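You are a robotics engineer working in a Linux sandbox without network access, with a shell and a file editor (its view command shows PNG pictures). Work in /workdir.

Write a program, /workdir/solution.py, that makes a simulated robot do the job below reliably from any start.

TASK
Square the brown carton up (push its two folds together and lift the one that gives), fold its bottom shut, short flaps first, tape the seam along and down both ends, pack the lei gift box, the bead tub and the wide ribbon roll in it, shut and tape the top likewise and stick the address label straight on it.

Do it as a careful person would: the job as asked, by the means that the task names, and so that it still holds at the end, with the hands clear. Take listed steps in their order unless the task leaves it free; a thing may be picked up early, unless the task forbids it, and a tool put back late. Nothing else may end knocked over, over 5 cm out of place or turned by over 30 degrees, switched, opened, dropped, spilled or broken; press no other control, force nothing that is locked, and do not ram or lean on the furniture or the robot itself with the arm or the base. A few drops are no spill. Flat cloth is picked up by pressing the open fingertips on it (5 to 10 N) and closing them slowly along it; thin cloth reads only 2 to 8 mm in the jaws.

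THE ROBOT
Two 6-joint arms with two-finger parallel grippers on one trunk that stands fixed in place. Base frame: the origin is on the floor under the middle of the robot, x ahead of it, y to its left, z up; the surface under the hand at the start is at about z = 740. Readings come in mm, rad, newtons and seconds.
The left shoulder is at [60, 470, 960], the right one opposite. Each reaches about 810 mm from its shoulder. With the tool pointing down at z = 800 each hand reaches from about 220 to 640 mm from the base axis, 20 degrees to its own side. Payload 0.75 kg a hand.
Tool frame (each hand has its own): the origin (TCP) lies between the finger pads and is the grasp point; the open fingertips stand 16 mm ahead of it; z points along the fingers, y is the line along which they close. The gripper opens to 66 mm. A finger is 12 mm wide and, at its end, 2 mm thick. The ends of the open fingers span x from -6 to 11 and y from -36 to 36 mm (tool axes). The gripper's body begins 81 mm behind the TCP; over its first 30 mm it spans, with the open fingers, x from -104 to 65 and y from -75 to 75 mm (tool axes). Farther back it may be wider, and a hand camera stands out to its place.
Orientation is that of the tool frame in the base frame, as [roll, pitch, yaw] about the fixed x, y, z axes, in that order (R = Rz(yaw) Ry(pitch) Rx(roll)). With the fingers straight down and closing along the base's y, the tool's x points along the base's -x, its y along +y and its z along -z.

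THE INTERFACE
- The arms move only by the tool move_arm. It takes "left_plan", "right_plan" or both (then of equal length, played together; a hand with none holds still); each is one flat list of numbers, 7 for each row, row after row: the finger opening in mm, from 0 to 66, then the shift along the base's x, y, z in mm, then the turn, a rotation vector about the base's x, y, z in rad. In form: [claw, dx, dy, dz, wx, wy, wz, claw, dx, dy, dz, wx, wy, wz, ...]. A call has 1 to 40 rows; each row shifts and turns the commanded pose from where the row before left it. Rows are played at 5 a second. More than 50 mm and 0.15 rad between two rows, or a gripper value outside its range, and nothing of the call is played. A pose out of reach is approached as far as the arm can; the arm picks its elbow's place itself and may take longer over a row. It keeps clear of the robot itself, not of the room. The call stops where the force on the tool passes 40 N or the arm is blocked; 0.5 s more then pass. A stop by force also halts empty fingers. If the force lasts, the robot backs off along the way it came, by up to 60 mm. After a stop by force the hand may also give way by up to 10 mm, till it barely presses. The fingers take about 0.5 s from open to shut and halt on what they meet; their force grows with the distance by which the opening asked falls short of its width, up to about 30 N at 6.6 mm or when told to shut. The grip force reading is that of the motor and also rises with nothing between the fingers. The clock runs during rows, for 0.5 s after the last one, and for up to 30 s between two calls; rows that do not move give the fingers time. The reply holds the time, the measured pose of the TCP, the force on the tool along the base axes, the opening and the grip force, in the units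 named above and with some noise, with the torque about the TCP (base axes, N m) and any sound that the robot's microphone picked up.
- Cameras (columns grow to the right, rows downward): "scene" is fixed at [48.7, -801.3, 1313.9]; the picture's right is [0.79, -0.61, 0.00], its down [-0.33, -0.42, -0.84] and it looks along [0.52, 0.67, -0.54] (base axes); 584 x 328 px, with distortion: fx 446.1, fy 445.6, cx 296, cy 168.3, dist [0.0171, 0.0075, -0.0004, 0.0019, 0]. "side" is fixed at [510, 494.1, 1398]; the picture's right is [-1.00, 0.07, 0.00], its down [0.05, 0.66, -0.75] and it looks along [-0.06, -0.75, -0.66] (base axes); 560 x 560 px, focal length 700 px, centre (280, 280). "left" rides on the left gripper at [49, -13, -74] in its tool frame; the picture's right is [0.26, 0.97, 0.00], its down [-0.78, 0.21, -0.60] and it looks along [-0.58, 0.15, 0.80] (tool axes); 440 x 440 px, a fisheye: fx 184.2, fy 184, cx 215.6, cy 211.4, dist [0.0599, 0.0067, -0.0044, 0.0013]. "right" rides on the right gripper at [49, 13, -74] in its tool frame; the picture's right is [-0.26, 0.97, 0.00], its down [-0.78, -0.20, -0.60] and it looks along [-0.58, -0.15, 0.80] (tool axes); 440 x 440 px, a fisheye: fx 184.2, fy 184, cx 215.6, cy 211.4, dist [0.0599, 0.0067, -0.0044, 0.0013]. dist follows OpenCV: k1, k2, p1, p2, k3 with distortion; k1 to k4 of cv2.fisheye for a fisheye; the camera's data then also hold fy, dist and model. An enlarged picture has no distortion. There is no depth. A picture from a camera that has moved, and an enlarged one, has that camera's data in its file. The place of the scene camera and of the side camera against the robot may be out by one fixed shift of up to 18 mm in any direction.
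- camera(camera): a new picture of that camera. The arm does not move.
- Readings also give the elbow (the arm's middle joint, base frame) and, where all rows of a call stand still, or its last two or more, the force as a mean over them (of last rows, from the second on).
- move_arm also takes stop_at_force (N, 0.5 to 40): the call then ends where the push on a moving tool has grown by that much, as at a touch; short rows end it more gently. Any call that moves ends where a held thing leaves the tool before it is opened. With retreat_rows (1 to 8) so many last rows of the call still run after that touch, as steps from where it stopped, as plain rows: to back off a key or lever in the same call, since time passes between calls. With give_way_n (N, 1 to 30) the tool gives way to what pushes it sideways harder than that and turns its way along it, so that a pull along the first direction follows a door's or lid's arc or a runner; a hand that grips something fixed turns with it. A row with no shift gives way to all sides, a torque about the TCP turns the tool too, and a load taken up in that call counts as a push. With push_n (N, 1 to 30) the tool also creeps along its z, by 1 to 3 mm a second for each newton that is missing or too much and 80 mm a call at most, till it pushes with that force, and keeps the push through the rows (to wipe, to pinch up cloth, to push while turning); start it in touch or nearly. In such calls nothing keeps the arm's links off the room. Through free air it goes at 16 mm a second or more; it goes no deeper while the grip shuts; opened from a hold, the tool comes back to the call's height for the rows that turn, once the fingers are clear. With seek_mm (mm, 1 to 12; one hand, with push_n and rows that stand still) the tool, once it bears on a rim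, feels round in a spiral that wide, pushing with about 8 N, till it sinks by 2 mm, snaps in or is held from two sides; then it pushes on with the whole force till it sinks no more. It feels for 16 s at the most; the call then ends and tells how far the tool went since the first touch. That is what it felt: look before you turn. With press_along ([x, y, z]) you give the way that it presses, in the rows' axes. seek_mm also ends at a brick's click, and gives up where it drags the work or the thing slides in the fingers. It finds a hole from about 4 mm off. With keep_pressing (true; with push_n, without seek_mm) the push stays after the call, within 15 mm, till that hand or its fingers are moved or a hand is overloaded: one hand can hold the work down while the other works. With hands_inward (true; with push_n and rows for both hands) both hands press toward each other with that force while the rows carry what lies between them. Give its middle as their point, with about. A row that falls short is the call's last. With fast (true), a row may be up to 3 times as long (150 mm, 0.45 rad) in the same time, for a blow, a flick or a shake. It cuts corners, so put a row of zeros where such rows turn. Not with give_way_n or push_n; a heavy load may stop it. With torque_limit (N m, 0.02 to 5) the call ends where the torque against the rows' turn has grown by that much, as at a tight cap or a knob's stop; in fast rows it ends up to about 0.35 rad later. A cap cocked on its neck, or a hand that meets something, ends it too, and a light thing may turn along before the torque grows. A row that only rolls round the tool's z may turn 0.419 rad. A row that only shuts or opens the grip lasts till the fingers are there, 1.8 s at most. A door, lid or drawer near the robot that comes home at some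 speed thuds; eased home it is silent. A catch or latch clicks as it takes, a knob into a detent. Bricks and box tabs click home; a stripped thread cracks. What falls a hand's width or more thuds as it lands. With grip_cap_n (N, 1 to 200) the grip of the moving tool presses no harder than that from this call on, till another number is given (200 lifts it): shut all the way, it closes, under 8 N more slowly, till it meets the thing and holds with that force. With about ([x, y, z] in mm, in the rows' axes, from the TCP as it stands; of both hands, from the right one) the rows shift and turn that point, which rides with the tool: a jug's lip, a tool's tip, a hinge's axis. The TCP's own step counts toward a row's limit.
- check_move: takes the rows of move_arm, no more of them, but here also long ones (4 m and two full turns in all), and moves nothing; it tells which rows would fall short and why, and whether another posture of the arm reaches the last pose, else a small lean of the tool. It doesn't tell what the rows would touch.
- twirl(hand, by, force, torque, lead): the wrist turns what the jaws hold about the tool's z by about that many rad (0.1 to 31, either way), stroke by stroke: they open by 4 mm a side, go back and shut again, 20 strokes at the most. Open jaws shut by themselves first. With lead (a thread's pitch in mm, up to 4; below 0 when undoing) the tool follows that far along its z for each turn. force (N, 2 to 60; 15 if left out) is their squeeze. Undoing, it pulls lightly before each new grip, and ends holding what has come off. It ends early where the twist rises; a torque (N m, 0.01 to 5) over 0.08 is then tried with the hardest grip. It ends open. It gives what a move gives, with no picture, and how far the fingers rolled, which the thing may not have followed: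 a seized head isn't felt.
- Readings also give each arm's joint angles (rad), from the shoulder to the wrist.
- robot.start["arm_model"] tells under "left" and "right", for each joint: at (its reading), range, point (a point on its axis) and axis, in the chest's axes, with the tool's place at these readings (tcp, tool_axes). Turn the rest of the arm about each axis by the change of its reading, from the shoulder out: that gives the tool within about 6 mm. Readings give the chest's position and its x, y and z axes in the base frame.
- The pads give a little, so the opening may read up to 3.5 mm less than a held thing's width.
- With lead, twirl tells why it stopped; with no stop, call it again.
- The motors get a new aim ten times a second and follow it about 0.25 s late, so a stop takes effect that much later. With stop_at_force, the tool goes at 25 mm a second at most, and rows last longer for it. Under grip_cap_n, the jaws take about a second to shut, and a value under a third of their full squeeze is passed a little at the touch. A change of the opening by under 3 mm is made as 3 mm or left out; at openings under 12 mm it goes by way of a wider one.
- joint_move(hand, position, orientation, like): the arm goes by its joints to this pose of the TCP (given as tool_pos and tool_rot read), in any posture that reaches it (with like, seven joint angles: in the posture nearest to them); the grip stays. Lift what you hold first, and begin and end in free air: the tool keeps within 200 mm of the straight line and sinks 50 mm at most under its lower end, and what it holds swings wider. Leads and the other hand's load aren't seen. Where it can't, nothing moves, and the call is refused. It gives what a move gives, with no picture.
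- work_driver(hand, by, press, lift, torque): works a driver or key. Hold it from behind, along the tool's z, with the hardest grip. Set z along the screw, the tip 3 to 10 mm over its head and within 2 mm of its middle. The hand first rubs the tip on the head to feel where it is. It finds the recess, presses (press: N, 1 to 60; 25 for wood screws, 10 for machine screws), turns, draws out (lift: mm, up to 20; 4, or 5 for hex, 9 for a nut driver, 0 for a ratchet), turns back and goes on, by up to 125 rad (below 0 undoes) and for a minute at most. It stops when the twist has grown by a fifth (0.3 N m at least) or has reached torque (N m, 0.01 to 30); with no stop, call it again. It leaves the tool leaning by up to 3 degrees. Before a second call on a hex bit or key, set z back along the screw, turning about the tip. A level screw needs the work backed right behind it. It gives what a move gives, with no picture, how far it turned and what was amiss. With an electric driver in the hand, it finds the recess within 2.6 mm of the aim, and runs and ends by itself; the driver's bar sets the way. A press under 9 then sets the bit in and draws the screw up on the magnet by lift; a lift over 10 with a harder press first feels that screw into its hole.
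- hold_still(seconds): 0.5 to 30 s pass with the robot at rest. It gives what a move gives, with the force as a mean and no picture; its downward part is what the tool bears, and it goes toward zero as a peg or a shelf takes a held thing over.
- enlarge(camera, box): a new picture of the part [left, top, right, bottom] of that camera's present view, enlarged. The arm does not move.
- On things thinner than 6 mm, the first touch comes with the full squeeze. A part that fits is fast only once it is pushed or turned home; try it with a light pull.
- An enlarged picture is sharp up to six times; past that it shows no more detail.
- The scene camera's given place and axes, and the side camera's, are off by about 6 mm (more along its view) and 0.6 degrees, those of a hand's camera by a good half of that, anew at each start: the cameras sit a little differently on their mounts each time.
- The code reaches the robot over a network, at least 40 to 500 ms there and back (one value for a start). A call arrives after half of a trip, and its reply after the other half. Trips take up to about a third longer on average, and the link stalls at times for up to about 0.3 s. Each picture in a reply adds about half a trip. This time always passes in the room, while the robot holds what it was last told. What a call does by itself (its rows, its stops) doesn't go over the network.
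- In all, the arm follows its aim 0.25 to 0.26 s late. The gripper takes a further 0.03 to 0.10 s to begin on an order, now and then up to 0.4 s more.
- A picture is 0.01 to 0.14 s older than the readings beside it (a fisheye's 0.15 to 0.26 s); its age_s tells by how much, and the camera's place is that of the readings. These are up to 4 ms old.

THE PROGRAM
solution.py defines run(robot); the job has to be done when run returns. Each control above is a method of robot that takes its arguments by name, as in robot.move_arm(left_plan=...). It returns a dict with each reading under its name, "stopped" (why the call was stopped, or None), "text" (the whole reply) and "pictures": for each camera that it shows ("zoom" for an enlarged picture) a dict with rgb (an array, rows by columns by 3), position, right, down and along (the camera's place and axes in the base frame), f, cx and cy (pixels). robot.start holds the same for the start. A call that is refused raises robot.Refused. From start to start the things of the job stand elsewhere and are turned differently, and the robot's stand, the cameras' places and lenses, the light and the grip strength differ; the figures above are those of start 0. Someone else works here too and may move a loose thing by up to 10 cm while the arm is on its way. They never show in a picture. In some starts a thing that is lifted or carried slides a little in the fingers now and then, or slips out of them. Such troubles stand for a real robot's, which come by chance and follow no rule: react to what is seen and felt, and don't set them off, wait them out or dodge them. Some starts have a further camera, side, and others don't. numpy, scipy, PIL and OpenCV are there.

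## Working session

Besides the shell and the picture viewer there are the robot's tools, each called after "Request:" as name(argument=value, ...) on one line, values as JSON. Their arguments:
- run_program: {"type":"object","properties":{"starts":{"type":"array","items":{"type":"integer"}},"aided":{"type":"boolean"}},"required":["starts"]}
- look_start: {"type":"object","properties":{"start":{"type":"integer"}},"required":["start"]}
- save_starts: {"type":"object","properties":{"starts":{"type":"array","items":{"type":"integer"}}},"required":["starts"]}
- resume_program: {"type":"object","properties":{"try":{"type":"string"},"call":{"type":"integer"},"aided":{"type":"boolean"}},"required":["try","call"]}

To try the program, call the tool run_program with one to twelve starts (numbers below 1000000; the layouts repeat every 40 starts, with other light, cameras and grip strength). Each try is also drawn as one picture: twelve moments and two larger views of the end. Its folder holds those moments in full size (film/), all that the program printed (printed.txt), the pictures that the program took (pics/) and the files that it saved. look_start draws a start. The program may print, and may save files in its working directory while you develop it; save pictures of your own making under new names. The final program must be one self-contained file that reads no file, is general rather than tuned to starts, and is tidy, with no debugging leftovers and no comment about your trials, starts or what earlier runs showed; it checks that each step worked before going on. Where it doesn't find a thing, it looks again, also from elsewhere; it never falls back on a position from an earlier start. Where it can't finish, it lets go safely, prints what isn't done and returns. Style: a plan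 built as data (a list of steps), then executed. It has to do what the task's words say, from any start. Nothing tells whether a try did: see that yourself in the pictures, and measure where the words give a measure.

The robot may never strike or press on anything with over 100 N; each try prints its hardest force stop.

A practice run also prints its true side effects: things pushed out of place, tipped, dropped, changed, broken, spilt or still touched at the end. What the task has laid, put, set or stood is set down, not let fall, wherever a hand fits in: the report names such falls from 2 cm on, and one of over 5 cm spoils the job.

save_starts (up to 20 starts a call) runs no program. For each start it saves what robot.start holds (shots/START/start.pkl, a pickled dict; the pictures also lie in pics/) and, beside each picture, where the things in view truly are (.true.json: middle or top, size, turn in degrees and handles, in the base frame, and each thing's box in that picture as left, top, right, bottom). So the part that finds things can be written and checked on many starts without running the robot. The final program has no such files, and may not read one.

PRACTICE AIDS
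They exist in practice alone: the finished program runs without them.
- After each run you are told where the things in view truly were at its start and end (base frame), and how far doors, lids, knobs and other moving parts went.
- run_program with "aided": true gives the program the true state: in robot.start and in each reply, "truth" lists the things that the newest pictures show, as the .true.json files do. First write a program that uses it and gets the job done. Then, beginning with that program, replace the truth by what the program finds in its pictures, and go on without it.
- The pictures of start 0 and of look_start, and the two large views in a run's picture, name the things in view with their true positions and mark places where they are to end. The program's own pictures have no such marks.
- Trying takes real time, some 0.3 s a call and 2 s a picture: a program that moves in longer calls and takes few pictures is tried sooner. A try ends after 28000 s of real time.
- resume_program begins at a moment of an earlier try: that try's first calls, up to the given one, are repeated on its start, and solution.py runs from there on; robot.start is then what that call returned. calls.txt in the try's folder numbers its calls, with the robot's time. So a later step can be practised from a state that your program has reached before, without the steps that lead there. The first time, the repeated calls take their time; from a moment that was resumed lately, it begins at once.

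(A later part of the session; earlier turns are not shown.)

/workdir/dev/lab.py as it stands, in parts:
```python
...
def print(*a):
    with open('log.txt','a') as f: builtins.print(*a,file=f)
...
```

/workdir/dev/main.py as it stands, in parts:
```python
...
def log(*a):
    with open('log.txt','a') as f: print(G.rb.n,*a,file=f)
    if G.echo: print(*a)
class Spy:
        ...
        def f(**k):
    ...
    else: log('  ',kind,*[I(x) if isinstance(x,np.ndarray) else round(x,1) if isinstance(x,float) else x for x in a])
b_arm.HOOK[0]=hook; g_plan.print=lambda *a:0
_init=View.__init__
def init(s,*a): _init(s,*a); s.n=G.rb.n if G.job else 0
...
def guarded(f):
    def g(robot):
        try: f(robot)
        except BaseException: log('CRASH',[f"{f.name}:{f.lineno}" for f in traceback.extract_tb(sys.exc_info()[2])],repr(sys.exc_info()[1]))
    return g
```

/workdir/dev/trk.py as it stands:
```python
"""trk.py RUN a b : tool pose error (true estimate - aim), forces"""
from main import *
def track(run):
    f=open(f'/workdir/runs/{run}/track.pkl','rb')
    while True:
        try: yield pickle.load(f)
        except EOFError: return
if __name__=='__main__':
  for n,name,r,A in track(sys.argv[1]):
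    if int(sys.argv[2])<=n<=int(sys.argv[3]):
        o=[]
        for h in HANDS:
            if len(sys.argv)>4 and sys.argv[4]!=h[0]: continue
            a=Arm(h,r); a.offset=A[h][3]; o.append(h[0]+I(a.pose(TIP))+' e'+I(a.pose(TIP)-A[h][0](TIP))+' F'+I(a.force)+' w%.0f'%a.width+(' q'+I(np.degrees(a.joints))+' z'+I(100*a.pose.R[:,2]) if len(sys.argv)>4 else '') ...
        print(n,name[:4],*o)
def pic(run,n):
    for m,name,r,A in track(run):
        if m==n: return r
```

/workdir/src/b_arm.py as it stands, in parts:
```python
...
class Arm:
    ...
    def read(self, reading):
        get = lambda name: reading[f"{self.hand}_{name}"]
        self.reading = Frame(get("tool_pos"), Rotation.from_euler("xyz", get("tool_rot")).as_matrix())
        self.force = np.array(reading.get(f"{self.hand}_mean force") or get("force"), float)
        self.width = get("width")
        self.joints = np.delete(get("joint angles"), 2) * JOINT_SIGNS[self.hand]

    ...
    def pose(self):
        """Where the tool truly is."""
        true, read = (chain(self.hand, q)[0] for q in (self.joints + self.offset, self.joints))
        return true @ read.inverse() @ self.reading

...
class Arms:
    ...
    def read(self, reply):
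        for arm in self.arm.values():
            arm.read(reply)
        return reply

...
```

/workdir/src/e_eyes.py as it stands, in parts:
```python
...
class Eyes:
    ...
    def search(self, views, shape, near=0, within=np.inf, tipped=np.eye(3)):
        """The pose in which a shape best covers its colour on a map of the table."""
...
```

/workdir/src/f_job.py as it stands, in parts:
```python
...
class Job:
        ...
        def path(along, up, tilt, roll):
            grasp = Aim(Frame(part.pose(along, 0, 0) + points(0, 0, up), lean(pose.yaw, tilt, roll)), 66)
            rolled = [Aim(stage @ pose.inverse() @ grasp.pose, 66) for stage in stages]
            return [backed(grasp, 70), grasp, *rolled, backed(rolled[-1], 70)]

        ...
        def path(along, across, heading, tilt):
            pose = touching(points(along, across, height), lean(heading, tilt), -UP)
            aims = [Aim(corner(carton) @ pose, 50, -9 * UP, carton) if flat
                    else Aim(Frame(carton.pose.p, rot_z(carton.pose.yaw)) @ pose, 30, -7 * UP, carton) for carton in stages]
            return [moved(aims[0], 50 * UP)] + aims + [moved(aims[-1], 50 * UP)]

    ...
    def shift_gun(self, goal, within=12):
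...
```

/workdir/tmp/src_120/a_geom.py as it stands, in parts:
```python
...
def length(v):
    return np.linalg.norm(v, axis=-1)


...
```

```bash
cd /workdir; sed -i "s/        except Exception: log('CRASH',\(.*\))\n    return g/X/" dev/main.py; python3 - <<'E'
s=open('/workdir/dev/main.py').read()
s=s.replace("        try: f(robot)\n        except Exception:","        try: f(robot)\n        except BaseException:").replace("b_arm.HOOK[0]=hook\n","b_arm.HOOK[0]=hook; g_plan.print=lambda *a:0\n")
open('/workdir/dev/main.py','w').write(s)
E
for s in 0 2 3 4; do echo "## $s"; grep -Ev "near|held|width|see" runs/121_start$s/log.txt | awk '$2=="gun"||$2=="ribbon"{q=$0; sub(/.* q/,"",q); if($1==n){if(q>bq){b=$0;bq=q}} else {if(b)print b; b=$0;bq=q;n=$1}; next} {if(b)print b; b="";n=""; print} END{if(b)print b}' | sed -E "s/ +/ /g;s/'//g" | cut -c1-200; done
cat > best.sh <<'E'
#!/bin/bash
grep -Ev "near|held|width|see" runs/$1/log.txt | awk '$2=="gun"||$2=="ribbon"||$2=="bead"||$2=="gift"{q=$0; sub(/.* q/,"",q); if($1==n){if(q>bq){b=$0;bq=q}} else {if(b)print b; b=$0;bq=q;n=$1}; next} {if(b)print b; b="";n=""; print} END{if(b)print b}' | sed -E "s/ +/ /g;s/'//g;s/\[shift_gun.*:[0-9]+\]//" | cut -c1-${2:-110}
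E
chmod +x best.sh; for s in 1 6 9 11; do echo "## $s"; ./best.sh 121_start$s | sed -n '/LOST/,$p' | head -9; done
```

```text
## 0
4 gun (457,-620) (1) q0.96 err(2,0,0,1,0)
13 gun (459,-681) (1) q0.95 err(4,-2,0,1,0)
16 gun (459,-683) (1) q0.96 err(4,-4,0,1,0)
## 2
4 gun (455,-518) (1) q0.95 err(0,2,0,1,0)
13 gun (453,-679) (0) q0.94 err(0,3,0,1,0)
16 gun (454,-680) (0) q0.97 err(1,2,0,1,0)
27 SOUND thud
28 == 0 LOST gun
43 gun (318,-675) (-5)(5,-9,0) q0.89 err(5,2,4,0,90)
43 tight tip_over right (0,8,0,180) 1 (88,8,3,1)
58 gun (323,-710) (0) q0.94 err(2,2,0,1,0)
62 gun (322,-711) (-1) q0.94 err(1,1,0,0,0)
71 gun (457,-680) (0) q0.95 err(2,1,0,1,0)
71 == 0 OK
74 gun (456,-680) (0) q0.98 err(1,1,0,1,0)
## 3
4 gun (521,-506) (1) q0.95 err(2,2,0,1,0)
14 gun (520,-684) (0) q0.96 err(4,1,0,1,0)
17 gun (518,-684) (0) q0.96 err(2,1,0,1,0)
29 == 0 LOST gun
44 gun (477,-517) (3)(3,-9,0) q0.90 err(4,3,1,1,90)
65 gun (471,-538) (-1) q0.93 err(1,2,0,1,0)
69 gun (472,-539) (-1) q0.95 err(2,1,0,1,0)
78 gun (520,-681) (1) q0.96 err(3,1,0,1,0)
78 == 0 OK
81 gun (519,-681) (1) q0.96 err(2,1,0,1,0)
## 4
4 gun (417,-541) (-15) q0.95 err(-3,-6,0,0,0)
14 gun (421,-680) (0) q0.95 err(-3,-5,0,0,0)
17 gun (419,-681) (0) q0.95 err(-5,-6,0,0,0)
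29 SOUND thud
30 == 0 LOST gun
45 gun (460,-646) (31)(3,-9,0) q0.88 err(-4,-3,1,0,90)
45 tight tip_over right (34,0,45,0) 1 (22,32,1,15)
61 gun (464,-671) (22) q0.95 err(-5,-5,0,0,0)
65 gun (466,-671) (22) q0.95 err(-3,-5,0,0,0)
75 gun (418,-678) (0) q0.94 err(-3,-6,0,0,0)
75 == 0 OK
78 gun (416,-678) (0) q0.95 err(-5,-6,0,0,0)
90 SOUND thud
91 == 0 LOST gun
93 short {right: row 3 (row 3: joint 5 at its end (1 is at the shoulder); short by 5.0 mm and 0.017 rad)}
94 short {right: row 1 (row 1: joint 5 at its end (1 is at the shoulder); short by 16.0 mm and 0.017 rad)}
95 short {right: row 1 (row 1: joint 5 at its end (1 is at the shoulder); short by 27.0 mm and 0.017 rad)}
96 short {right: row 1 (row 1: joint 5 at its end (1 is at the shoulder); short by 36.0 mm and 0.017 rad)}
100 short {right: row 1 (row 1: joint 5 at its end (1 is at the shoulder); short by 50.0 mm and 0.052 rad)}
110 gun (230,-509) (101)(4,-9,0) q0.79 err(-9,-1,0,3,90)
126 gun (257,-507) (88) q0.92 err(-7,-3,0,0,0)
131 gun (259,-507) (88) q0.94 err(-5,-3,0,0,0)
141 gun (421,-680) (1) q0.95 err(-3,-6,0,0,0)
141 == 0 OK
145 ribbon roll (295,204) (0) q0.46 err(3,-1,0,0,0)
152 short {left: "row 6 (row 6: the arm cant take that pose from this posture; short by 6.0 mm and 0.105 rad)"}
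153 short {left: "row 1 (row 1: the arm cant take that pose from this posture; short by 11.0 mm and 0.14 rad)"}
154 short {left: "row 1 (row 1: the arm cant take that pose from this posture; short by 15.0 mm and 0.14 rad)"}
155 short {left: "row 1 (row 1: the arm cant take that pose from this posture; short by 19.0 mm and 0.14 rad)"}
156 short {left: "row 1 (row 1: the arm cant take that pose from this posture; short by 18.0 mm and 0.14 rad)"}
157 short {left: "row 1 (row 1: the arm cant take that pose from this posture; short by 16.0 mm and 0.14 rad)"}
158 short {left: row 2 (row 2: joint 4 at its end (1 is at the shoulder); short by 2.0 mm and 0.052 rad)}
159 short {left: row 2 (row 2: joint 4 at its end (1 is at the shoulder); short by 2.0 mm and 0.122 rad)}
161 == 0 LOST ribbon roll
176 ribbon roll (278,198) (-4)(0,10,0) q0.88 err(4,-4,-3,0,90)
176 tight tip_over left (0,12,0,0) 1 (238,8,26,-4)
193 ribbon roll (281,223) (0) q0.70 err(9,-8,-4,0,169)
193 == 0 True
197 gun (420,-679) (1) q0.94 err(-4,-5,0,0,0)
206 gun (414,-540) (-16) q0.94 err(-3,-6,0,-1,0)
206 END
## 1
29 == 0 LOST gun
31 short {right: row 4 (row 4: joint 5 at its end (1 is at the shoulder); short by 11.0 mm and 0.0 rad)}
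32 short {right: row 1 (row 1: joint 5 at its end (1 is at the shoulder); short by 21.0 mm and 0.0 rad)}
33 short {right: row 1 (row 1: joint 5 at its end (1 is at the shoulder); short by 30.0 mm and 0.0 rad)}
37 short {right: row 1 (row 1: joint 5 at its end (1 is at the shoulder); short by 48.0 mm and 0.035 rad)}
48 gun (235,-555) (179)(7,-7,0) q0.80 err(14,0,23,-44,90)
54 TROUBLE the gun is not in the fingers  
70 gun (199,-551) (-2)(-8,-6,0) q0.80 err(-20,5,74,18,91)
70 TROUBLE the right arm has no room  [303. 59.7 -7.7 99. ]
## 6
30 == 0 LOST gun
45 gun (203,-600) (90)(2,10,0) q0.79 err(-15,-36,28,-11,80)
45 tight tip_over right (-20,0,30,0) -1 (204,38,-1,-5)
51 TROUBLE the gun is not in the fingers  
70 gun (203,-533) (-93)(1,10,0) q0.80 err(-15,31,32,-12,80)
70 TROUBLE the right arm has no room  [239.1 31.3 -7. 99. ]
86 gun (99,-520) (-6)(5,-9,0) q0.66 err(-119,44,32,-14,80)
86 TROUBLE the right arm has no room  [300.6 27.9 -7.2 99. ]
103 gun (200,-535) (-93)(1,10,0) q0.85 err(-18,29,32,-11,79)
## 9
38 == 0 LOST gun
40 short {right: row 4 (row 4: joint 5 at its end (1 is at the shoulder); short by 4.0 mm and 0.0 rad)}
41 short {right: row 1 (row 1: joint 5 at its end (1 is at the shoulder); short by 14.0 mm and 0.0 rad)}
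42 short {right: row 1 (row 1: joint 5 at its end (1 is at the shoulder); short by 23.0 mm and 0.0 rad)}
43 short {right: row 1 (row 1: joint 5 at its end (1 is at the shoulder); short by 34.0 mm and 0.0 rad)}
47 short {right: row 1 (row 1: joint 5 at its end (1 is at the shoulder); short by 49.0 mm and 0.035 rad)}
56 gun (308,-522) (37)(1,-10,0) q0.81 err(-2,3,0,2,90)
73 gun (316,-554) (43) q0.94 err(-2,2,0,1,0)
77 gun (316,-555) (43) q0.96 err(-2,1,0,1,0)
## 11
28 == 0 LOST gun
43 gun (166,-572) (-137)(1,10,0) q0.76 err(-147,-120,12,-8,173)
48 STOP stopped in row 15 (right hand): the force on the tool passed its limit at 42 N (the readings are from 
49 TROUBLE a move ended early: stopped in row 15 (right hand): the force on the tool passed its limit at 42 N 
66 gun (138,-539) (-160)(3,-9,0) q0.77 err(-178,-68,17,-20,173)
66 tight tip_over right (-20,8,45,180) 1 (238,48,30,0)
69 STOP stopped in row 7 (right hand): the force on the tool passed its limit at 64 N (the readings are from a
70 TROUBLE a move ended early: stopped in row 7 (right hand): the force on the tool passed its limit at 64 N (
86 gun (213,-523) (-179) q0.36 err(-83,-40,-2,42,169)
```

```bash
cd /workdir && grep -H -E "STOP|CRASH" runs/121_start[023479]/log.txt | cut -c10-120; cat > tmp/t8.py <<'E'
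import sys,glob; sys.path.insert(0,'/workdir/dev')
from trk import *
for run in sys.argv[1:]:
  for d in sorted(glob.glob(f'/workdir/runs/{run}_*')):
    R=list(track(os.path.basename(d))); o=[]
    for i,(n,name,r,A) in enumerate(R):
        if i and length(A['right'][5])>50 and length(R[i-1][3]['right'][5])<50:
            a=Arm('right',R[i-1][2]); a.offset=A['right'][3]
            o.append(f"{n}:dz{(a.pose.p-R[i-1][3]['right'][0].p)[2]:.0f} "+' '.join('%.1f/%.0f%s'%(x[2]['right_width'],x[2]['right_finger_force'],'!'+re.search(r'\d+',x[2]['stopped'])[0] if x[2]['stopped'] else '') for x in R[i-1:i+2]))
    print(os.path.basename(d),*o,sep=' | ')
E
python3 tmp/t8.py 120 121; grep -h held runs/121_start*/log.txt | grep -v STOP | cut -c1-60 | tr -s ' ' | tr '\n' ';'
```

```text
start0/log.txt:23 STOP stopped in row 9 (right hand): the held thing left the tool; the commanded pose is now t
start0/log.txt:24 CRASH ['g:121', 'run:21', 'take_gun:803', 'move:202', 'play:211', 'after_stop:233'] Trouble('
start2/log.txt:81 STOP stopped in row 14 (right hand): the held thing left the tool; the commanded pose is now 
start2/log.txt:82 CRASH ['g:121', 'run:21', 'take_gun:803', 'move:202', 'play:211', 'after_stop:233'] Trouble('
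start3/log.txt:88 STOP stopped in row 9 (right hand): the held thing left the tool; the commanded pose is now t
start3/log.txt:89 CRASH ['g:121', 'run:21', 'take_gun:803', 'move:202', 'play:211', 'after_stop:233'] Trouble('
120_start0 | 299:dz1 22.0/12 22.0/12 21.7/29 | 687:dz1 22.0/12 22.0/13 21.7/30
120_start1 | 322:dz-1 22.1/10 21.8/10 21.8/33 | 718:dz-0 22.1/10 21.8/10 21.8/32
120_start11 | 297:dz-1 22.0/10 22.0/10 21.7/33
120_start12 | 303:dz-3 22.1/11 21.9/12 21.8/21
120_start13 | 330:dz-3 22.0/12 22.0/12 22.0/19 | 459:dz-2 22.0/12 22.0/12 22.0/20 | 563:dz-0 22.0/13 22.0/12 22.0/20
120_start2 | 323:dz-0 22.0/11 22.0/11 22.0/26 | 720:dz-1 22.0/11 22.0/11 22.0/27 | 752:dz-1 22.0/11 22.0/11 22.0/11
120_start3 | 294:dz-2 22.0/10 22.0/10 21.8/32
120_start4 | 310:dz-1 21.9/12 0.0/0!7 0.0/0 | 334:dz-2 22.1/12 21.9/12 21.9/29
120_start5 | 292:dz-1 22.0/10 22.0/10 21.7/33 | 395:dz-2 26.6/10 22.0/10!4 22.0/10 | 418:dz-3 26.2/10 22.0/10!4 22.0/10
120_start6 | 331:dz-0 21.9/12 21.9/12 21.9/24 | 717:dz-1 21.9/12 21.9/12 21.9/24
120_start7 | 380:dz-0 22.0/12 22.0/12 21.8/30 | 792:dz0 22.0/12 22.0/12 21.8/29
120_start9 | 311:dz-1 22.0/10 21.8/10 21.8/33 | 705:dz-1 22.0/10 21.8/10 21.8/32
121_start0 | 23:dz-1 22.0/13 0.0/13!9 0.0/14
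121_start1 | 21:dz-0 22.1/13 21.8/14 21.8/33
121_start11 | 22:dz-2 22.0/14 22.0/14 21.7/33
121_start2 | 22:dz-1 22.0/11 22.0/11 22.0/27 | 81:dz-1 22.0/11 5.0/0!14 0.0/21
121_start3 | 23:dz-0 22.0/13 22.0/13 21.8/32 | 88:dz-2 22.0/14 8.2/0!9 0.2/0
121_start4 | 24:dz-0 21.9/12 21.9/11 21.9/29 | 85:dz0 21.9/12 21.9/12 21.9/29
121_start5 | 23:dz2 22.0/14 22.0/13 21.7/33 | 71:dz0 22.0/13 22.0/13 21.7/33
121_start6 | 24:dz-1 21.9/12 21.9/12 21.9/24
121_start7 | 22:dz0 22.0/12 22.0/12 21.8/29
121_start9 | 22:dz0 21.8/14 21.8/13 21.8/32 | 97:dz-2 22.1/14 21.8/13 21.8/33
24 CRASH ['g:121', 'run:21', 'take_gun:803', 'move:202', 'pl;24 held (132,34,142) q0.97 err(1,0,-2)(1,1,0);25 held (135,33,139) q0.96 err(-5,1,-2)(-5,1,-1);25 held (129,33,142) q0.96 err(1,0,-1)(1,-1,0);82 CRASH ['g:121', 'run:21', 'take_gun:803', 'move:202', 'pl;26 held (132,34,138) q0.95 err(0,0,0)(0,-1,0);89 CRASH ['g:121', 'run:21', 'take_gun:803', 'move:202', 'pl;27 held (134,35,138) q0.95 err(-7,-7,0)(-8,-7,1);88 held (129,33,139) q0.96 err(-7,-7,3)(-6,-7,4);26 held (129,31,144) q0.95 err(0,11,1)(1,10,3);74 held (134,31,136) q0.94 err(0,10,2)(-1,10,2);27 held (134,33,141) q0.97 err(-6,0,-2)(-7,0,-1);25 held (127,34,143) q0.96 err(-7,-5,0)(-7,-4,2);25 held (125,32,145) q0.98 err(-2,0,-2)(-2,1,0);100 held (129,30,141) q0.98 err(-2,2,-1)(-1,0,1);
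```

```bash
cd /workdir && wc -l src/* && cat src/b_arm.py
```

```text
      0 src/__pycache__
    112 src/a_geom.py
    289 src/b_arm.py
    306 src/c_room.py
     92 src/d_sight.py
    401 src/e_eyes.py
    991 src/f_job.py
     55 src/g_plan.py
   2246 totalwc: src/__pycache__: Is a directory
```

```bash
cd /workdir && sed -n 1,520p src/f_job.py
```

```text
from e_eyes import *
from functools import partial

# ---------------------------------------------------------------- the job

TIP = vec(2, 0, 16)                       # the middle of the fingers' ends, in the tool frame
NAIL = vec(7, 0, 16)                      # their corner on the camera's side
GRIPPING = 40                             # fingertips that lean farther than this slide on card
GAPING, PIN_MOMENT = 20, 1150             # how far it stays open once prised; what holds it down then (N mm)
KEPT, OVERBENT = 0.6, 154                 # a flap keeps this part of the angle that it was bent to
WORK_SPOTS = grid(range(340, 441, 10), range(-320, -139, 10), range(-74, -37, 3))   # x, y, yaw for taping
WORK_SPOT, WORK_LEEWAY = (355, -190, -47), (80, 80, 16)
TURNING_SPOTS = grid(range(340, 501, 20), range(-350, -99, 25), range(-110, -49, 10))
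SHORT_FLAP, LONG_FLAP = {"left": 3, "right": 1}, {"left": 2, "right": 0}
# Where the goods go in the carton: all in its middle, where the short flaps pass them when they are creased.
PACKED = {"gift box": Frame((0, 0, -29.5), rot_z(90)), "ribbon roll": Frame((0, 31, 9.5), rot_z(90)),
          "bead tub": Frame((0, -29, 12.5), rot_z(90))}


# The roller's strokes: along the carton, up it, the handle's slant, and the push in these two directions.
# It goes round the corners unpressed, since the soft arm would slip off them.
WALL_RUN, TOP_RUN, FREE = END + ROLLER_RADIUS, TOP + ROLLER_RADIUS, (0, 0)
TAPE_START = [
    [(WALL_RUN + 14, TOP - 40, -58, FREE)],
    [(WALL_RUN, TOP - 40, -58, FREE), (WALL_RUN, TOP - 40, -58, (-6, 0))],
    [(WALL_RUN, TOP - 23, -58, (-6, 1))],
    [(WALL_RUN, TOP - 8, -58, (-6, 0))],
    [(WALL_RUN + 2, TOP - 4, -58, FREE), (WALL_RUN + 1, TOP_RUN + 8, -50, (0, 1))],
    [(END - 20, TOP_RUN + 8, -30, (-1, 0))],
    [(END - 20, TOP_RUN, -20, (-1, -8))],
    [(60, TOP_RUN, -5, (-1, -8))],
    [(30, TOP_RUN, 0, (-1, -8))]]
TAPE_TOP = [
    [(-20, TOP_RUN, 5, (-1.5, -8))],
    [(-65, TOP_RUN, 10, (-1.5, -8))],
    [(-END + 10, TOP_RUN, 12, (-1.5, -8))],
    [(-END + 6, TOP_RUN + 6, 20, (-1, 1)), (-WALL_RUN - 8, TOP_RUN + 3, 64, (-2, 1))],
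    [(-WALL_RUN - 8, TOP - 12, 80, (-1, 0))]]
TAPE_END = [
    [(-WALL_RUN, TOP - 12, 80, (6, 0))],
    [(-WALL_RUN, TOP - 48, 78, (6, -3))],
    [(-WALL_RUN - 6, TOP - 48, 76, FREE)]]
TAPE_ON, TAPE_OFF = (WALL_RUN + 25, TOP - 34, -54, FREE), (-WALL_RUN - 75, TOP - 20, 32, FREE)
# Where the left hand may hold meanwhile: its opening, and its places across the carton.
TAPE_RUN = [(66, 0, TAPE_START), (0, (52, 58), TAPE_TOP), (0, (0, 15, 30), TAPE_END)]

# Grips on the gun's handle: along it, the fingers' turn against it, their tilt and their roll.
SLIDING_GRIPS = grid((0, -40, -80), (-8, 0, 8), (-15, 0, 20, 40), (0, 180))
TAPING_GRIPS = grid(0, range(-16, 17), 0, 180)

LABELLED = Frame((0, 33, TOP))   # where the label goes: lengthwise on the far half of the top
LABEL_FREE = 100                 # how much of it stands out of the fingers


def touching(at, R, way, grip=0):
    """The tool pose whose foremost fingertip edge along a way lies on the surface through a point."""
    reach = np.abs(way @ R) @ vec(5, 2 + grip / 2, 0)
    return placed(TIP, at - np.multiply.outer(reach, way), R)


def moved(aim, shift, grip=None):
    """The same aim at another place, with no push."""
    return Aim(aim.pose.shifted(shift), aim.grip if grip is None else grip, carton=aim.carton, flip=aim.flip)


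def backed(aim, distance):
    return moved(aim, aim.pose.way(0, 0, -distance))


def countering(hold, aim):
    """A hold that takes up its share of the other hand's push."""
    return replace(hold, push=hold.push - aim.push * (0.6, 0.6, 0))


def each(paths, pick):
    return {hand: pick(path) for hand, path in paths.items()}


def corner(carton):
    """A lying carton's near left corner on the table, with x along its near edge and z up."""
    return carton.wall(0) @ Frame((-WALLS[0][0] / 2, -CARD / 2, WALLS[0][1] / 2 + FLAP), rot_x(-90))


def standing(carton, x, y, yaw, turn=0):
    """A carton set down elsewhere, turned about its length."""
    return carton.set_down(Frame((x, y, 0), rot_z(yaw - carton.pose.yaw) @ carton.pose.R @ rot_x(turn)))


def quarter(carton):
    """The carton's next turn: first its near end, the bottom, goes up; once that is shut, it goes back and on down."""
    return 90 if carton.upper == SHUT else -90


def folded(carton, flaps, angle):
    return replace(carton, upper=tuple(angle if i in flaps else old for i, old in enumerate(carton.upper)))


def pinching(carton, i, x, tilt, roll, reach=32):
    """The aim that has the open fingers round a flap."""
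    return Aim(carton.flap(i) @ placed(TIP, points(x, 0, reach), lean(180, tilt, roll)), 40, carton=carton)


def on_flap(carton, i, stages, grip, place, heading, last_heading, tilt, last_tilt, roll):
    """Aims on a flap's outer face, or with forces below zero on its inner one.

    Each stage gives the flap's angle, the distance from its crease, the force and the gap.
    """
    aims, side = [], np.sign(sum(stage[2] for stage in stages))
    for angle, reach, force, gap in stages:
        flap, part = carton.flap(i, angle), np.clip(abs(angle) / 60 - 0.5, 0, 1)
        R = lean(bearing(side * carton.wall(i).R[:, 1]) + heading + part * (last_heading - heading),
                 tilt + part * (last_tilt - tilt), roll)
        at = flap(0, -side * (CARD / 2 + gap), reach) + carton.pose.way(place, 0, 0)
        aims.append(Aim(touching(at, R, side * flap.R[:, 1], grip), grip, force * flap.R[:, 1], folded(carton, [i], angle)))
    return aims


class Job:
    def __init__(self, robot):
        self.arms = Arms(robot)
        self.room = Room(self.arms)
        self.eyes = Eyes(self.arms, self.room)
        self.taken, self.put_back = None, None   # what a hand has picked up, and how to set it down again

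    @property
    def carton(self):
        return self.room.carton

    def on_table(self, at):
        """How far places lie inside the table's edge."""
        return self.eyes.poses["table"].inverse()(at)[..., 0]

    def clearances(self, carton):
        """How far a carton is from the other things, and how far inside the table's edge."""
        edges = np.concatenate([outlines(block)[2] for block in carton.blocks()])
        others = self.room.blocks(without=("table", "carton"))
        return vec(min(block.distance(edges).min() for block in others), self.on_table(edges).min())

    def keep_free(self, carton, gap=12, overhang=None):
        overhang = overhang or (58 if stands(carton.pose) else 35)
        self.room.allow(min(self.clearances(carton) + (-gap, overhang)), "carton")

    def approach(self, **aims):
        """Bring the hands up to the carton, and make sure that it is still there."""
        self.room.travel(**aims)
        self.arms.settle(*aims)
        right = self.arms["right"]
        tape = posed(right.pose @ self.gun_in_hand, SHAPES["gun"].bulk[:1]) if right.load else ()
        seen, quality = self.eyes.see_carton(self.eyes.snap(*aims), self.carton, True, tape)
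        ends = [carton.wall(0)((-110, 110), 0, 0) for carton in (seen, self.carton)]
        if quality < 0.6 or length(ends[0] - ends[1]).max() > 22:
            raise Trouble("the carton is not where it was")

    def check_flaps(self, flaps, low, high=120):
        self.eyes.find_carton()
        if not all(low < self.carton.upper[i] < high for i in flaps):
            raise Trouble("a flap has not stayed folded")

    def pinch(self, hand, force=200):
        if not 1.2 < self.arms.squeeze(hand, force) < 9:
            raise Trouble("the flap is not in the fingers")

    def let_go(self, **aims):
        """Ease the hands' pushes and part the fingers, so that they drag nothing along, and draw them back."""
        paths = {}
        for hand, aim in aims.items():
            arm = self.arms[hand]
            eased = Aim(arm.pose.shifted(-5 * unit(arm.aim.push - 0.1 * UP)), arm.aim.grip)
            paths[hand] = [eased] + [moved(each, 0, max(each.grip, 12)) for each in [eased] * 3 + [aim]]
        self.arms.move(**paths, speed=80)

    def park(self, *hands):
        self.room.travel(**{hand: PARKED[hand] for hand in hands})

    def recover(self):
        """Take the hands off whatever they touch, and set down what they still hold."""
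        self.arms.rest(1)
        for hand, arm in reversed(self.arms.arm.items()):
            if arm.has_lost_it():
                self.eyes.poses[self.taken] = Frame((*arm.pose(arm.cargo[:, :3].mean(0))[:2], TABLE_Z))
                self.put_back = None
                arm.empty()
            with suppress(Trouble):
                self.arms.withdraw(hand)
        if self.put_back:
            self.park(*(hand for hand in HANDS if not self.arms[hand].holds))
            self.put_back()

    def survey(self):
        self.eyes.survey()
        self.gun_home = self.gun_place = self.eyes.poses["gun"]

    # ------------------------------------------------------------ things that have slipped from the fingers

    def tip_over(self, name, hand):
        """Grip a fallen thing, and roll it about its length till it tips on by itself."""
        def path(along, up, tilt, roll):
            grasp = Aim(Frame(part.pose(along, 0, 0) + points(0, 0, up), lean(pose.yaw, tilt, roll)), 66)
            rolled = [Aim(stage @ pose.inverse() @ grasp.pose, 66) for stage in stages]
            return [backed(grasp, 70), grasp, *rolled, backed(rolled[-1], 70)]

        def resting(stage):
            rims = [face for block in posed(stage, shape.bulk or shape.parts) for face in outlines(block)]
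            return stage.shifted((TABLE_Z + 3 - np.concatenate(rims)[:, 2].min()) * UP)

        arms, pose, shape = self.arms, self.eyes.poses[name], SHAPES[name]
        last = Frame(pose.p, rot_z(pose.yaw) @ rot_x(-100 if stands(pose) else 35 * np.sign(pose.R[2, 1])))
        stages = [resting(pose.toward(last, done)) for done in np.linspace(0, 1, 5)]
        part, *self.room.things[name] = posed(pose, [*shape.parts, *shape.bulk])
        places = ((34, 20, 0, -20), (0, 4, 8)) if name == "gun" else (0, (8, 12))
        options = grid(*places, range(-30, 46, 15), (0, 180))
        over, grasp, *rolled, away = self.room.choose(hand, path, options, abs(options.T - (34, 0, 0, 0)) @ (1, 3, 1, 0) / 100)
        self.room.travel(**{hand: over})
        arms.settle(hand)
        arms.move(**{hand: grasp}, speed=50)
        if arms.squeeze(hand, 200 if name == "gun" else 10) < 12:
            raise Trouble(f"the {name} is not in the fingers")
        arms.move(**{hand: [moved(aim, 0, 0) for aim in rolled]}, speed=50, turn=22)
        note("see")
        arms.move(**{hand: rolled[-1:] * 4 + [away]}, speed=50)

    def set_upright(self, name):
        """A thing's pose; it is first found if it was lost, and rolled back if it has fallen over."""
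        upright = lambda pose: pose.R[2, 2] > 0.5 or stands(pose) and name != "gun"
        for _ in range(4):
            pose = self.eyes.poses[name]
            hand = HANDS[int(name == "gun" or pose.p[1] < 0)]
            if name in self.room.things and upright(pose) or upright(pose := self.eyes.seek(name, hand)):
                return pose
            self.tip_over(name, hand)
        raise Trouble(f"the {name} does not stand up")

    # ------------------------------------------------------------ moving the carton over the table

    def stages_to(self, goal):
        """The carton on its way to a goal; it first draws aside where it would brush something."""
        needed = min(self.clearances(self.carton)[0], 5)
        for aside in ((0, 0, 0), (0, -15, 0), (0, -30, 0), (-30, 0, 0)):
            first = self.carton.pose.shifted(aside)
            stages = [replace(self.carton, pose=first.toward(goal.pose, part)) for part in np.linspace(0, 1, 7)]
            if all(self.clearances(stage)[0] >= needed for stage in stages[1:-1]):
                return [self.carton] * any(aside) + stages[::3]
        raise Trouble("the carton has no room")

    def drag_plan(self, goal):
        def path(along, across, heading, tilt):
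            pose = touching(points(along, across, height), lean(heading, tilt), -UP)
            aims = [Aim(corner(carton) @ pose, 50, -9 * UP, carton) if flat
                    else Aim(Frame(carton.pose.p, rot_z(carton.pose.yaw)) @ pose, 30, -7 * UP, carton) for carton in stages]
            return [moved(aims[0], 50 * UP)] + aims + [moved(aims[-1], 50 * UP)]

        stages, flat, both = self.stages_to(goal), goal.angle < 9, abs(goal.pose.yaw - self.carton.pose.yaw) > 0.01
        if flat:
            height, left, right = 8, ((28, 60), (35, 80, 130)), (205 if both else 180, 126)
        else:
            behind = 30 * unit(self.carton.pose.p - goal.pose.p + 1e-6) @ rot_z(goal.pose.yaw)[:, 1]
            height, left, right = TOP if goal.pose.R[2, 2] > 0.5 else SIDE, ((-85, -65), behind), (80 * both, behind)
        paths, options = {}, grid(*left, range(-15, 76, 15), (0, 12, 24, 36))
        if both:
            paths["left"] = self.room.choose("left", path, options, options.T @ (1, -1, 0, 3) / 300, [], flips=[1])
        options = grid(*right, range(90, 181, 15), (0, 10, 20))
        paths["right"] = self.room.choose("right", path, options, options.T @ (0, 0, -1, 3) / 300,
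                                          paths.get("left", []), flips=[1])
        return paths

    def drag(self, goal):
        """Press the flat or shut carton and draw it over the table; it takes both hands to turn it."""
        def drawing(path):
            pull = 0.39 * length(path[1].push) * unit(path[-2].pose.p - path[1].pose.p + 1e-6)
            return [replace(aim, push=aim.push + pull) for aim in path[1:-1]]

        paths = self.drag_plan(goal)
        self.approach(**each(paths, lambda path: path[0]))
        self.arms.move(**each(paths, lambda path: [moved(path[1], 4 * UP), path[1]]), speed=40)
        self.arms.move(**each(paths, drawing), speed=50, turn=15, wait=2)
        self.let_go(**each(paths, lambda path: path[-1]))
        self.room.carton = goal

    def slide_plan(self, goal):
        def path(reach, *hold):
            first, *_, last = aims = [pinching(carton, i, *hold, reach) for carton in stages]
            return [backed(first, 65)] + aims + [backed(last, 65)]

        stages = self.stages_to(goal)
        if goal.pose.R[2, 2] < 0.5:
            i, options = 1, grid((44, 50, 56), (-40, -20, 0), range(40, 61, 5), (0, 180))
        elif goal.upper[0] > 25:
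            i, options = 2, grid((48, 56), (-85, -92), range(-75, -44, 10), (0, 180))
        else:
            i, options = 0, grid(32, 0, range(0, 26, 5), (0, 180))
        return self.room.choose("right", path, options, options[0] / 20, [])

    def slide(self, goal):
        """Pinch a flap of the squared carton and draw it over the table."""
        over, *way, away = self.slide_plan(goal)
        self.park("left")
        self.approach(right=over)
        self.arms.move(right=way[0], speed=70)
        self.pinch("right", 15)
        self.arms.move(right=[moved(aim, 3 * UP, 0) for aim in way], speed=60, turn=25)
        self.arms.settle("right", within=3)
        self.arms.move(right=[moved(way[-1], 0, 0)] + way[-1:] * 3 + [away])
        self.room.carton = goal

    def bring(self, spots, then, best=None, leeway=(300, 300, 80)):
        """Draw the carton to a spot where then(carton) finds room: near the best one, or else near where it is."""
        def plan(x, y, yaw, moving):
            carton = standing(self.carton, x, y, yaw)
            if moving:
                self.keep_free(carton, *(0, 90) if flat else ())
            self.room.least = Room.SAFE if moving else Room.BARE
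            then(carton)
            self.room.least = Room.BARE
            if moving:
                (self.drag_plan if pressing else self.slide_plan)(carton)

        flat = self.carton.angle < 9
        pressing = flat or self.carton.upper == SHUT
        for attempt in range(5):
            here = vec(*self.carton.pose.p[:2], self.carton.pose.yaw)
            choices = np.c_[[*here, 0], np.r_[spots, np.ones_like(spots[:1])]]
            cost = choices[3] * (length((choices[:3].T - (best or here)) / leeway) + (0.6 if flat else 2) + attempt)
            *spot, moving = self.room.best_spot(plan, choices, cost, 150 if flat else 45)
            if not moving:
                return
            (self.drag if pressing else self.slide)(standing(self.carton, *spot))
            self.eyes.find_carton()
        raise Trouble("the carton does not slide")

    def ready(self, *plans):
        """Look at the standing carton, see to it that it is where some plans work, and give the first of them."""
        self.eyes.find_carton()
        self.bring(WORK_SPOTS, lambda carton: [plan(carton) for plan in plans[::-1]], WORK_SPOT, WORK_LEEWAY)
        return plans[0](self.carton)

    # ------------------------------------------------------------ squaring the carton

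    def pin_plan(self, carton):
        """How the left hand pins the lowest flap, which stands out a little from the one on it,
        and how the right holds the flat carton till then."""
        def pin(along, slant, across, up, forward=0, down=0):
            pose = placed(NAIL, points(along, across, up), aimed(points(slant, 0.48, -1), (0, 1, 0)))
            return Aim(frame @ pose, 0, frame.way(0, forward, -down), carton)

        def on_top(heading, tilt):
            return [Aim(frame @ touching(vec(200, 160, 11), lean(heading, tilt), -UP), 60, -10 * UP, carton)]

        room, frame, options = self.room, corner(carton), grid((95, 80, 65), (0.25, 0.4, 0.55, 0.68))
        room.allow(self.on_table(frame(80, -13, 0)) - 14, "left hand")
        left = room.choose("left", lambda *o: [pin(*o, 5, 4), pin(*o, -13, 4)], options, options[1] - options[0] / 50,
                           [], flips=[1])
        along, slant = room.chosen
        hold, = room.choose("right", on_top, grid((150, 180), (0, 15)), 0, left, flips=[1])
        return partial(pin, along, slant), PIN_MOMENT / along, hold

    def inside_plan(self, carton):
        """How the left hand reaches into the carton, once it gapes, to hold its lower wall down."""
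        def path(along, *way):
            aims = [Aim(corner(carton) @ touching(points(along, across, up), lean(*way), -UP), 0, carton=carton)
                    for across, up in ((-28, 200), (-26, 90), (-18, 10), (12, 7), (12, 3), (15, 3))]
            return aims + [replace(aims[4], carton=carton.opened(angle)) for angle in range(30, 131, 20)]

        options = grid((110, 95, 80, 65), range(50, 91, 10), (44, 48, 52), range(-30, 51, 10))
        *way_in, on = self.room.choose("left", path, options, abs(options[3]) / 60 - options[0] / 30, [], flips=[1])[:5]
        return way_in + [replace(on, push=-PIN_MOMENT / self.room.chosen[0] * UP)]

    def lift_plan(self, carton):
        """How the right hand's lower finger gets under the wall that rises."""
        def lift(heading, tilt, roll, angle, reach, up=0, push=(-2, 0, 0)):
            at = vec(217, 22, 4 + up) + rot_y(-angle) @ (reach, 0, -3)
            return Aim(frame @ placed(points(0, -np.sign(roll) * 25, TIP[2]), at, lean(heading, tilt, roll)), 50, frame.way(push))

        frame, options = corner(carton), grid(range(160, 221, 10), (53, 56), (90, -90))
        self.room.choose("right", lambda *o: [lift(*o, *stage) for stage in ((0, 180), (45, 140), (90, 133), (130, 133))],
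                         options, abs(options.T - (180, 56, 90)) @ (0.015, 0.1, 0.002), [], ("carton",), [1])
        return partial(lift, *self.room.chosen)

    def squaring_plan(self, carton):
        self.keep_free(carton.opened(130), 0, 99)
        inside = self.on_table(corner(carton)((356, 389), 22, 0))
        self.room.allow(max(inside.min(), -inside.max()) - 12, "right hand")
        for plan in (self.pin_plan, self.lift_plan):
            plan(carton)
        self.inside_plan(carton.opened(GAPING))

    def prise(self):
        """Pin the carton's lower layer, and lift its right fold till the creases give."""
        arms, carton = self.arms, self.carton
        (pin, force, hold), lift = self.pin_plan(carton), self.lift_plan(carton)
        nail = lambda: corner(carton).inverse()(arms["left"].pose(NAIL))
        self.approach(left=pin(-13, 55), right=moved(hold, 55 * UP))
        arms.move(left=pin(-13, 12), right=moved(hold, 9 * UP), speed=80)
        arms.move(left=pin(-13, 0, down=3), right=hold, speed=20)
        table, rise = nail()[2], 5
        level = arms["right"].pose.p[2] - hold.pose.p[2] - 2
        for _ in range(5):
            arms.move(left=pin(-13, table + rise), speed=20)
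            arms.settle("left", within=1)
            arms.move(left=pin(5, table + rise, 1.5), speed=15)
            arms.move(left=pin(nail()[1], table, 1.5, 4), speed=15)
            _, across, up = nail()
            note("pin", table, level, rise, across, up - table)
            if 1.2 < up - table < 5 and across < 9:
                break
            rise += 2 if up - table <= 1.2 else -2
            arms.move(left=pin(across - 5, up + 4), speed=20)
        else:
            raise Trouble("the fingertips find no hold on the carton's lower layer")
        arms.move(left=Aim(push=corner(carton).way(0, 1, -force)), right=moved(hold, 60 * UP))
        level -= 4 * (self.on_table(corner(carton)(356, 22, 0)) < 0)
        self.room.travel(right=lift(0, 172, 50, 0 * UP))
        arms.move(right=lift(0, 172, level + 9, 0 * UP), speed=60)
        arms.move(right=[lift(0, 170, level, (-1.5, 0, -1.5)), lift(0, 142, level, (-1.5, 0, -0.5))], speed=15)
        arms.move(right=[lift(angle, 138, level) for angle in range(5, 66, 5)], speed=30, wait=30)
        note("see")
        arms.move(right=[lift(angle, 140, level, 0 * UP) for angle in range(60, 9, -10)], speed=60)
        self.let_go(left=pin(-30, 50), right=lift(10, 185, 25, 0 * UP))
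        self.room.carton = carton.opened(GAPING)

    def overbend(self):
        """Hold the lower wall down from inside, and push the folds so far past square that they spring back to it."""
        arms, carton = self.arms, self.carton
        left, lift, first = self.inside_plan(carton), self.lift_plan(carton), max(carton.angle - 9, 2)
        self.approach(left=left[1], right=lift(first, 185, 15, 0 * UP))
        arms.move(left=left[2:4], right=lift(first, 175, 0, 0 * UP), speed=50)
        arms.move(left=left[-1], speed=20)
        arms.move(right=[lift(angle, 133) for angle in np.linspace(first, 130, 16)], speed=55)
        note("see")
        arms.rest(12)
        arms.move(right=[lift(angle, 133, 0, 0 * UP) for angle in range(120, 49, -10)] + [lift(50, 185, 0, 0 * UP)],
                  speed=70)
        self.let_go(left=left[2])
        arms.move(left=[moved(aim, 0, 25) for aim in left[1::-1]], speed=100)
        note("see")
        self.room.carton = carton.opened(85)

    def square(self):
        self.eyes.find_carton()
        if self.carton.angle < 9:
            places = range(380, 521, 5), range(-360, -119, 10)
            self.bring(grid(*places, self.carton.pose.yaw), lambda carton: self.room.allow(
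                710 - length(corner(carton)(28, 35, 0) - SHOULDER["left"]), "left arm"))
            self.bring(grid(*places, range(-118, -81, 4)), self.squaring_plan)
            self.prise()
            self.eyes.find_carton()
        if 9 <= self.carton.angle < 70:
            self.overbend()
            self.eyes.find_carton()
        if self.carton.angle < 70:
            raise Trouble("the carton has not opened")

    # ------------------------------------------------------------ turning the carton

    def carry_plan(self, start, x, y, yaw, rough=False):
        grip, goal, stages = 56, vec(x, y, start.pose.yaw + wrap(yaw - start.pose.yaw), quarter(start)), [start]
        for stage in np.linspace((*start.pose.p[:2], start.pose.yaw, 0), goal, 3 if rough else 9):
            carton = standing(replace(start, angle=90), *stage)
            stages.append(replace(carton, pose=carton.pose.shifted(22 * UP)))
        stages.append(carton)
        for carton in stages[:1:-1]:
            self.keep_free(carton, *() if carton is stages[-1] else (5, 99))

        def path(hand, across, along, roll, tip):
            def on(carton, off=0, force=0):
                inward = carton.pose.way(1 if hand == "left" else -1, 0, 0)
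                at = carton.wall(SHORT_FLAP[hand])(0, -CARD / 2, 0) + carton.pose.way(0, across, along) - off * inward
                R = aimed(inward, carton.pose.R[:, 2]) @ rot_z(roll) @ rot_y(tip)
                return Aim(touching(at, R, inward), grip, force * inward, carton)
            return [on(start, 28)] + [on(carton, 0, 9) for carton in stages] + [on(stages[-1], 28)]

        options = grid((-40, -20, 0, 20, 40), range(-20, 21, 10), range(0, 360, 30), (-9, 0, 9))
        across, along, roll, tip = options
        spread = np.abs([np.sin(np.radians(roll)), np.cos(np.radians(roll))]) * grip / 2
        fits = (abs(across) + spread[0] < 64) & (abs(along) + spread[1] <= 29)
        if abs(start.angle - 90) > 9:
            fits &= spread[0] < 1
        paths, cost = {}, abs(across) / 400 + abs(along) / 100 + abs(tip) / 120
        for hand in HANDS:
            paths[hand] = self.room.choose(hand, partial(path, hand), options[:, fits], cost[fits], [])
            fits &= (across == self.room.chosen[0]) & (along == self.room.chosen[1])
        return paths

    def carry(self, spots, cost, then):
        """Clamp the carton's ends, give it a quarter turn, and set it down where then(carton) finds room."""
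        def plan(*spot):
            then(standing(replace(self.carton, angle=90), *spot, quarter(self.carton)))
            self.room.least = Room.BARE
            self.carry_plan(self.carton, *spot, rough=True)

        paths = self.carry_plan(self.carton, *self.room.best_spot(plan, spots, cost))
        self.approach(**each(paths, lambda path: path[0]))
        self.arms.move(**each(paths, lambda path: [moved(path[1], 0), path[1]]), speed=30, wait=1)
        self.arms.move(**each(paths, lambda path: path[2:-2]), speed=80, turn=30)
        note("see")
        self.arms.move(**each(paths, lambda path: [path[-2], moved(path[-2], 0), path[-1]]), speed=35)
        carton = paths["left"][-1].carton
        self.room.carton = carton.renamed() if carton.pose.R[2, 2] < -0.5 else carton

    def turning_plan(self, carton):
        self.carry_plan(carton, *carton.pose.p[:2], carton.pose.yaw, rough=True)

    def stand_on_end(self):
        self.eyes.find_carton()
        if self.carton.pose.R[2, 2] < 0.5:
            self.bring(TURNING_SPOTS, self.turning_plan)
            self.carry(WORK_SPOTS, length((WORK_SPOTS.T - WORK_SPOT) / WORK_LEEWAY), self.short_flaps_plan)
            self.eyes.find_carton()

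    def turn_over(self):
        for _ in range(2):
            self.eyes.find_carton()
            if self.carton.upper == SHUT:
                self.bring(TURNING_SPOTS, self.turning_plan)
                cost = length((TURNING_SPOTS.T - (*self.carton.pose.p[:2], self.carton.pose.yaw)) / (250, 250, 80))
                self.carry(TURNING_SPOTS, cost, lambda carton: carton.pose.R[2, 2] < -0.5 or self.turning_plan(carton))
        self.eyes.find_carton()

    # ------------------------------------------------------------ folding the flaps

    def short_flaps_plan(self, carton):
```

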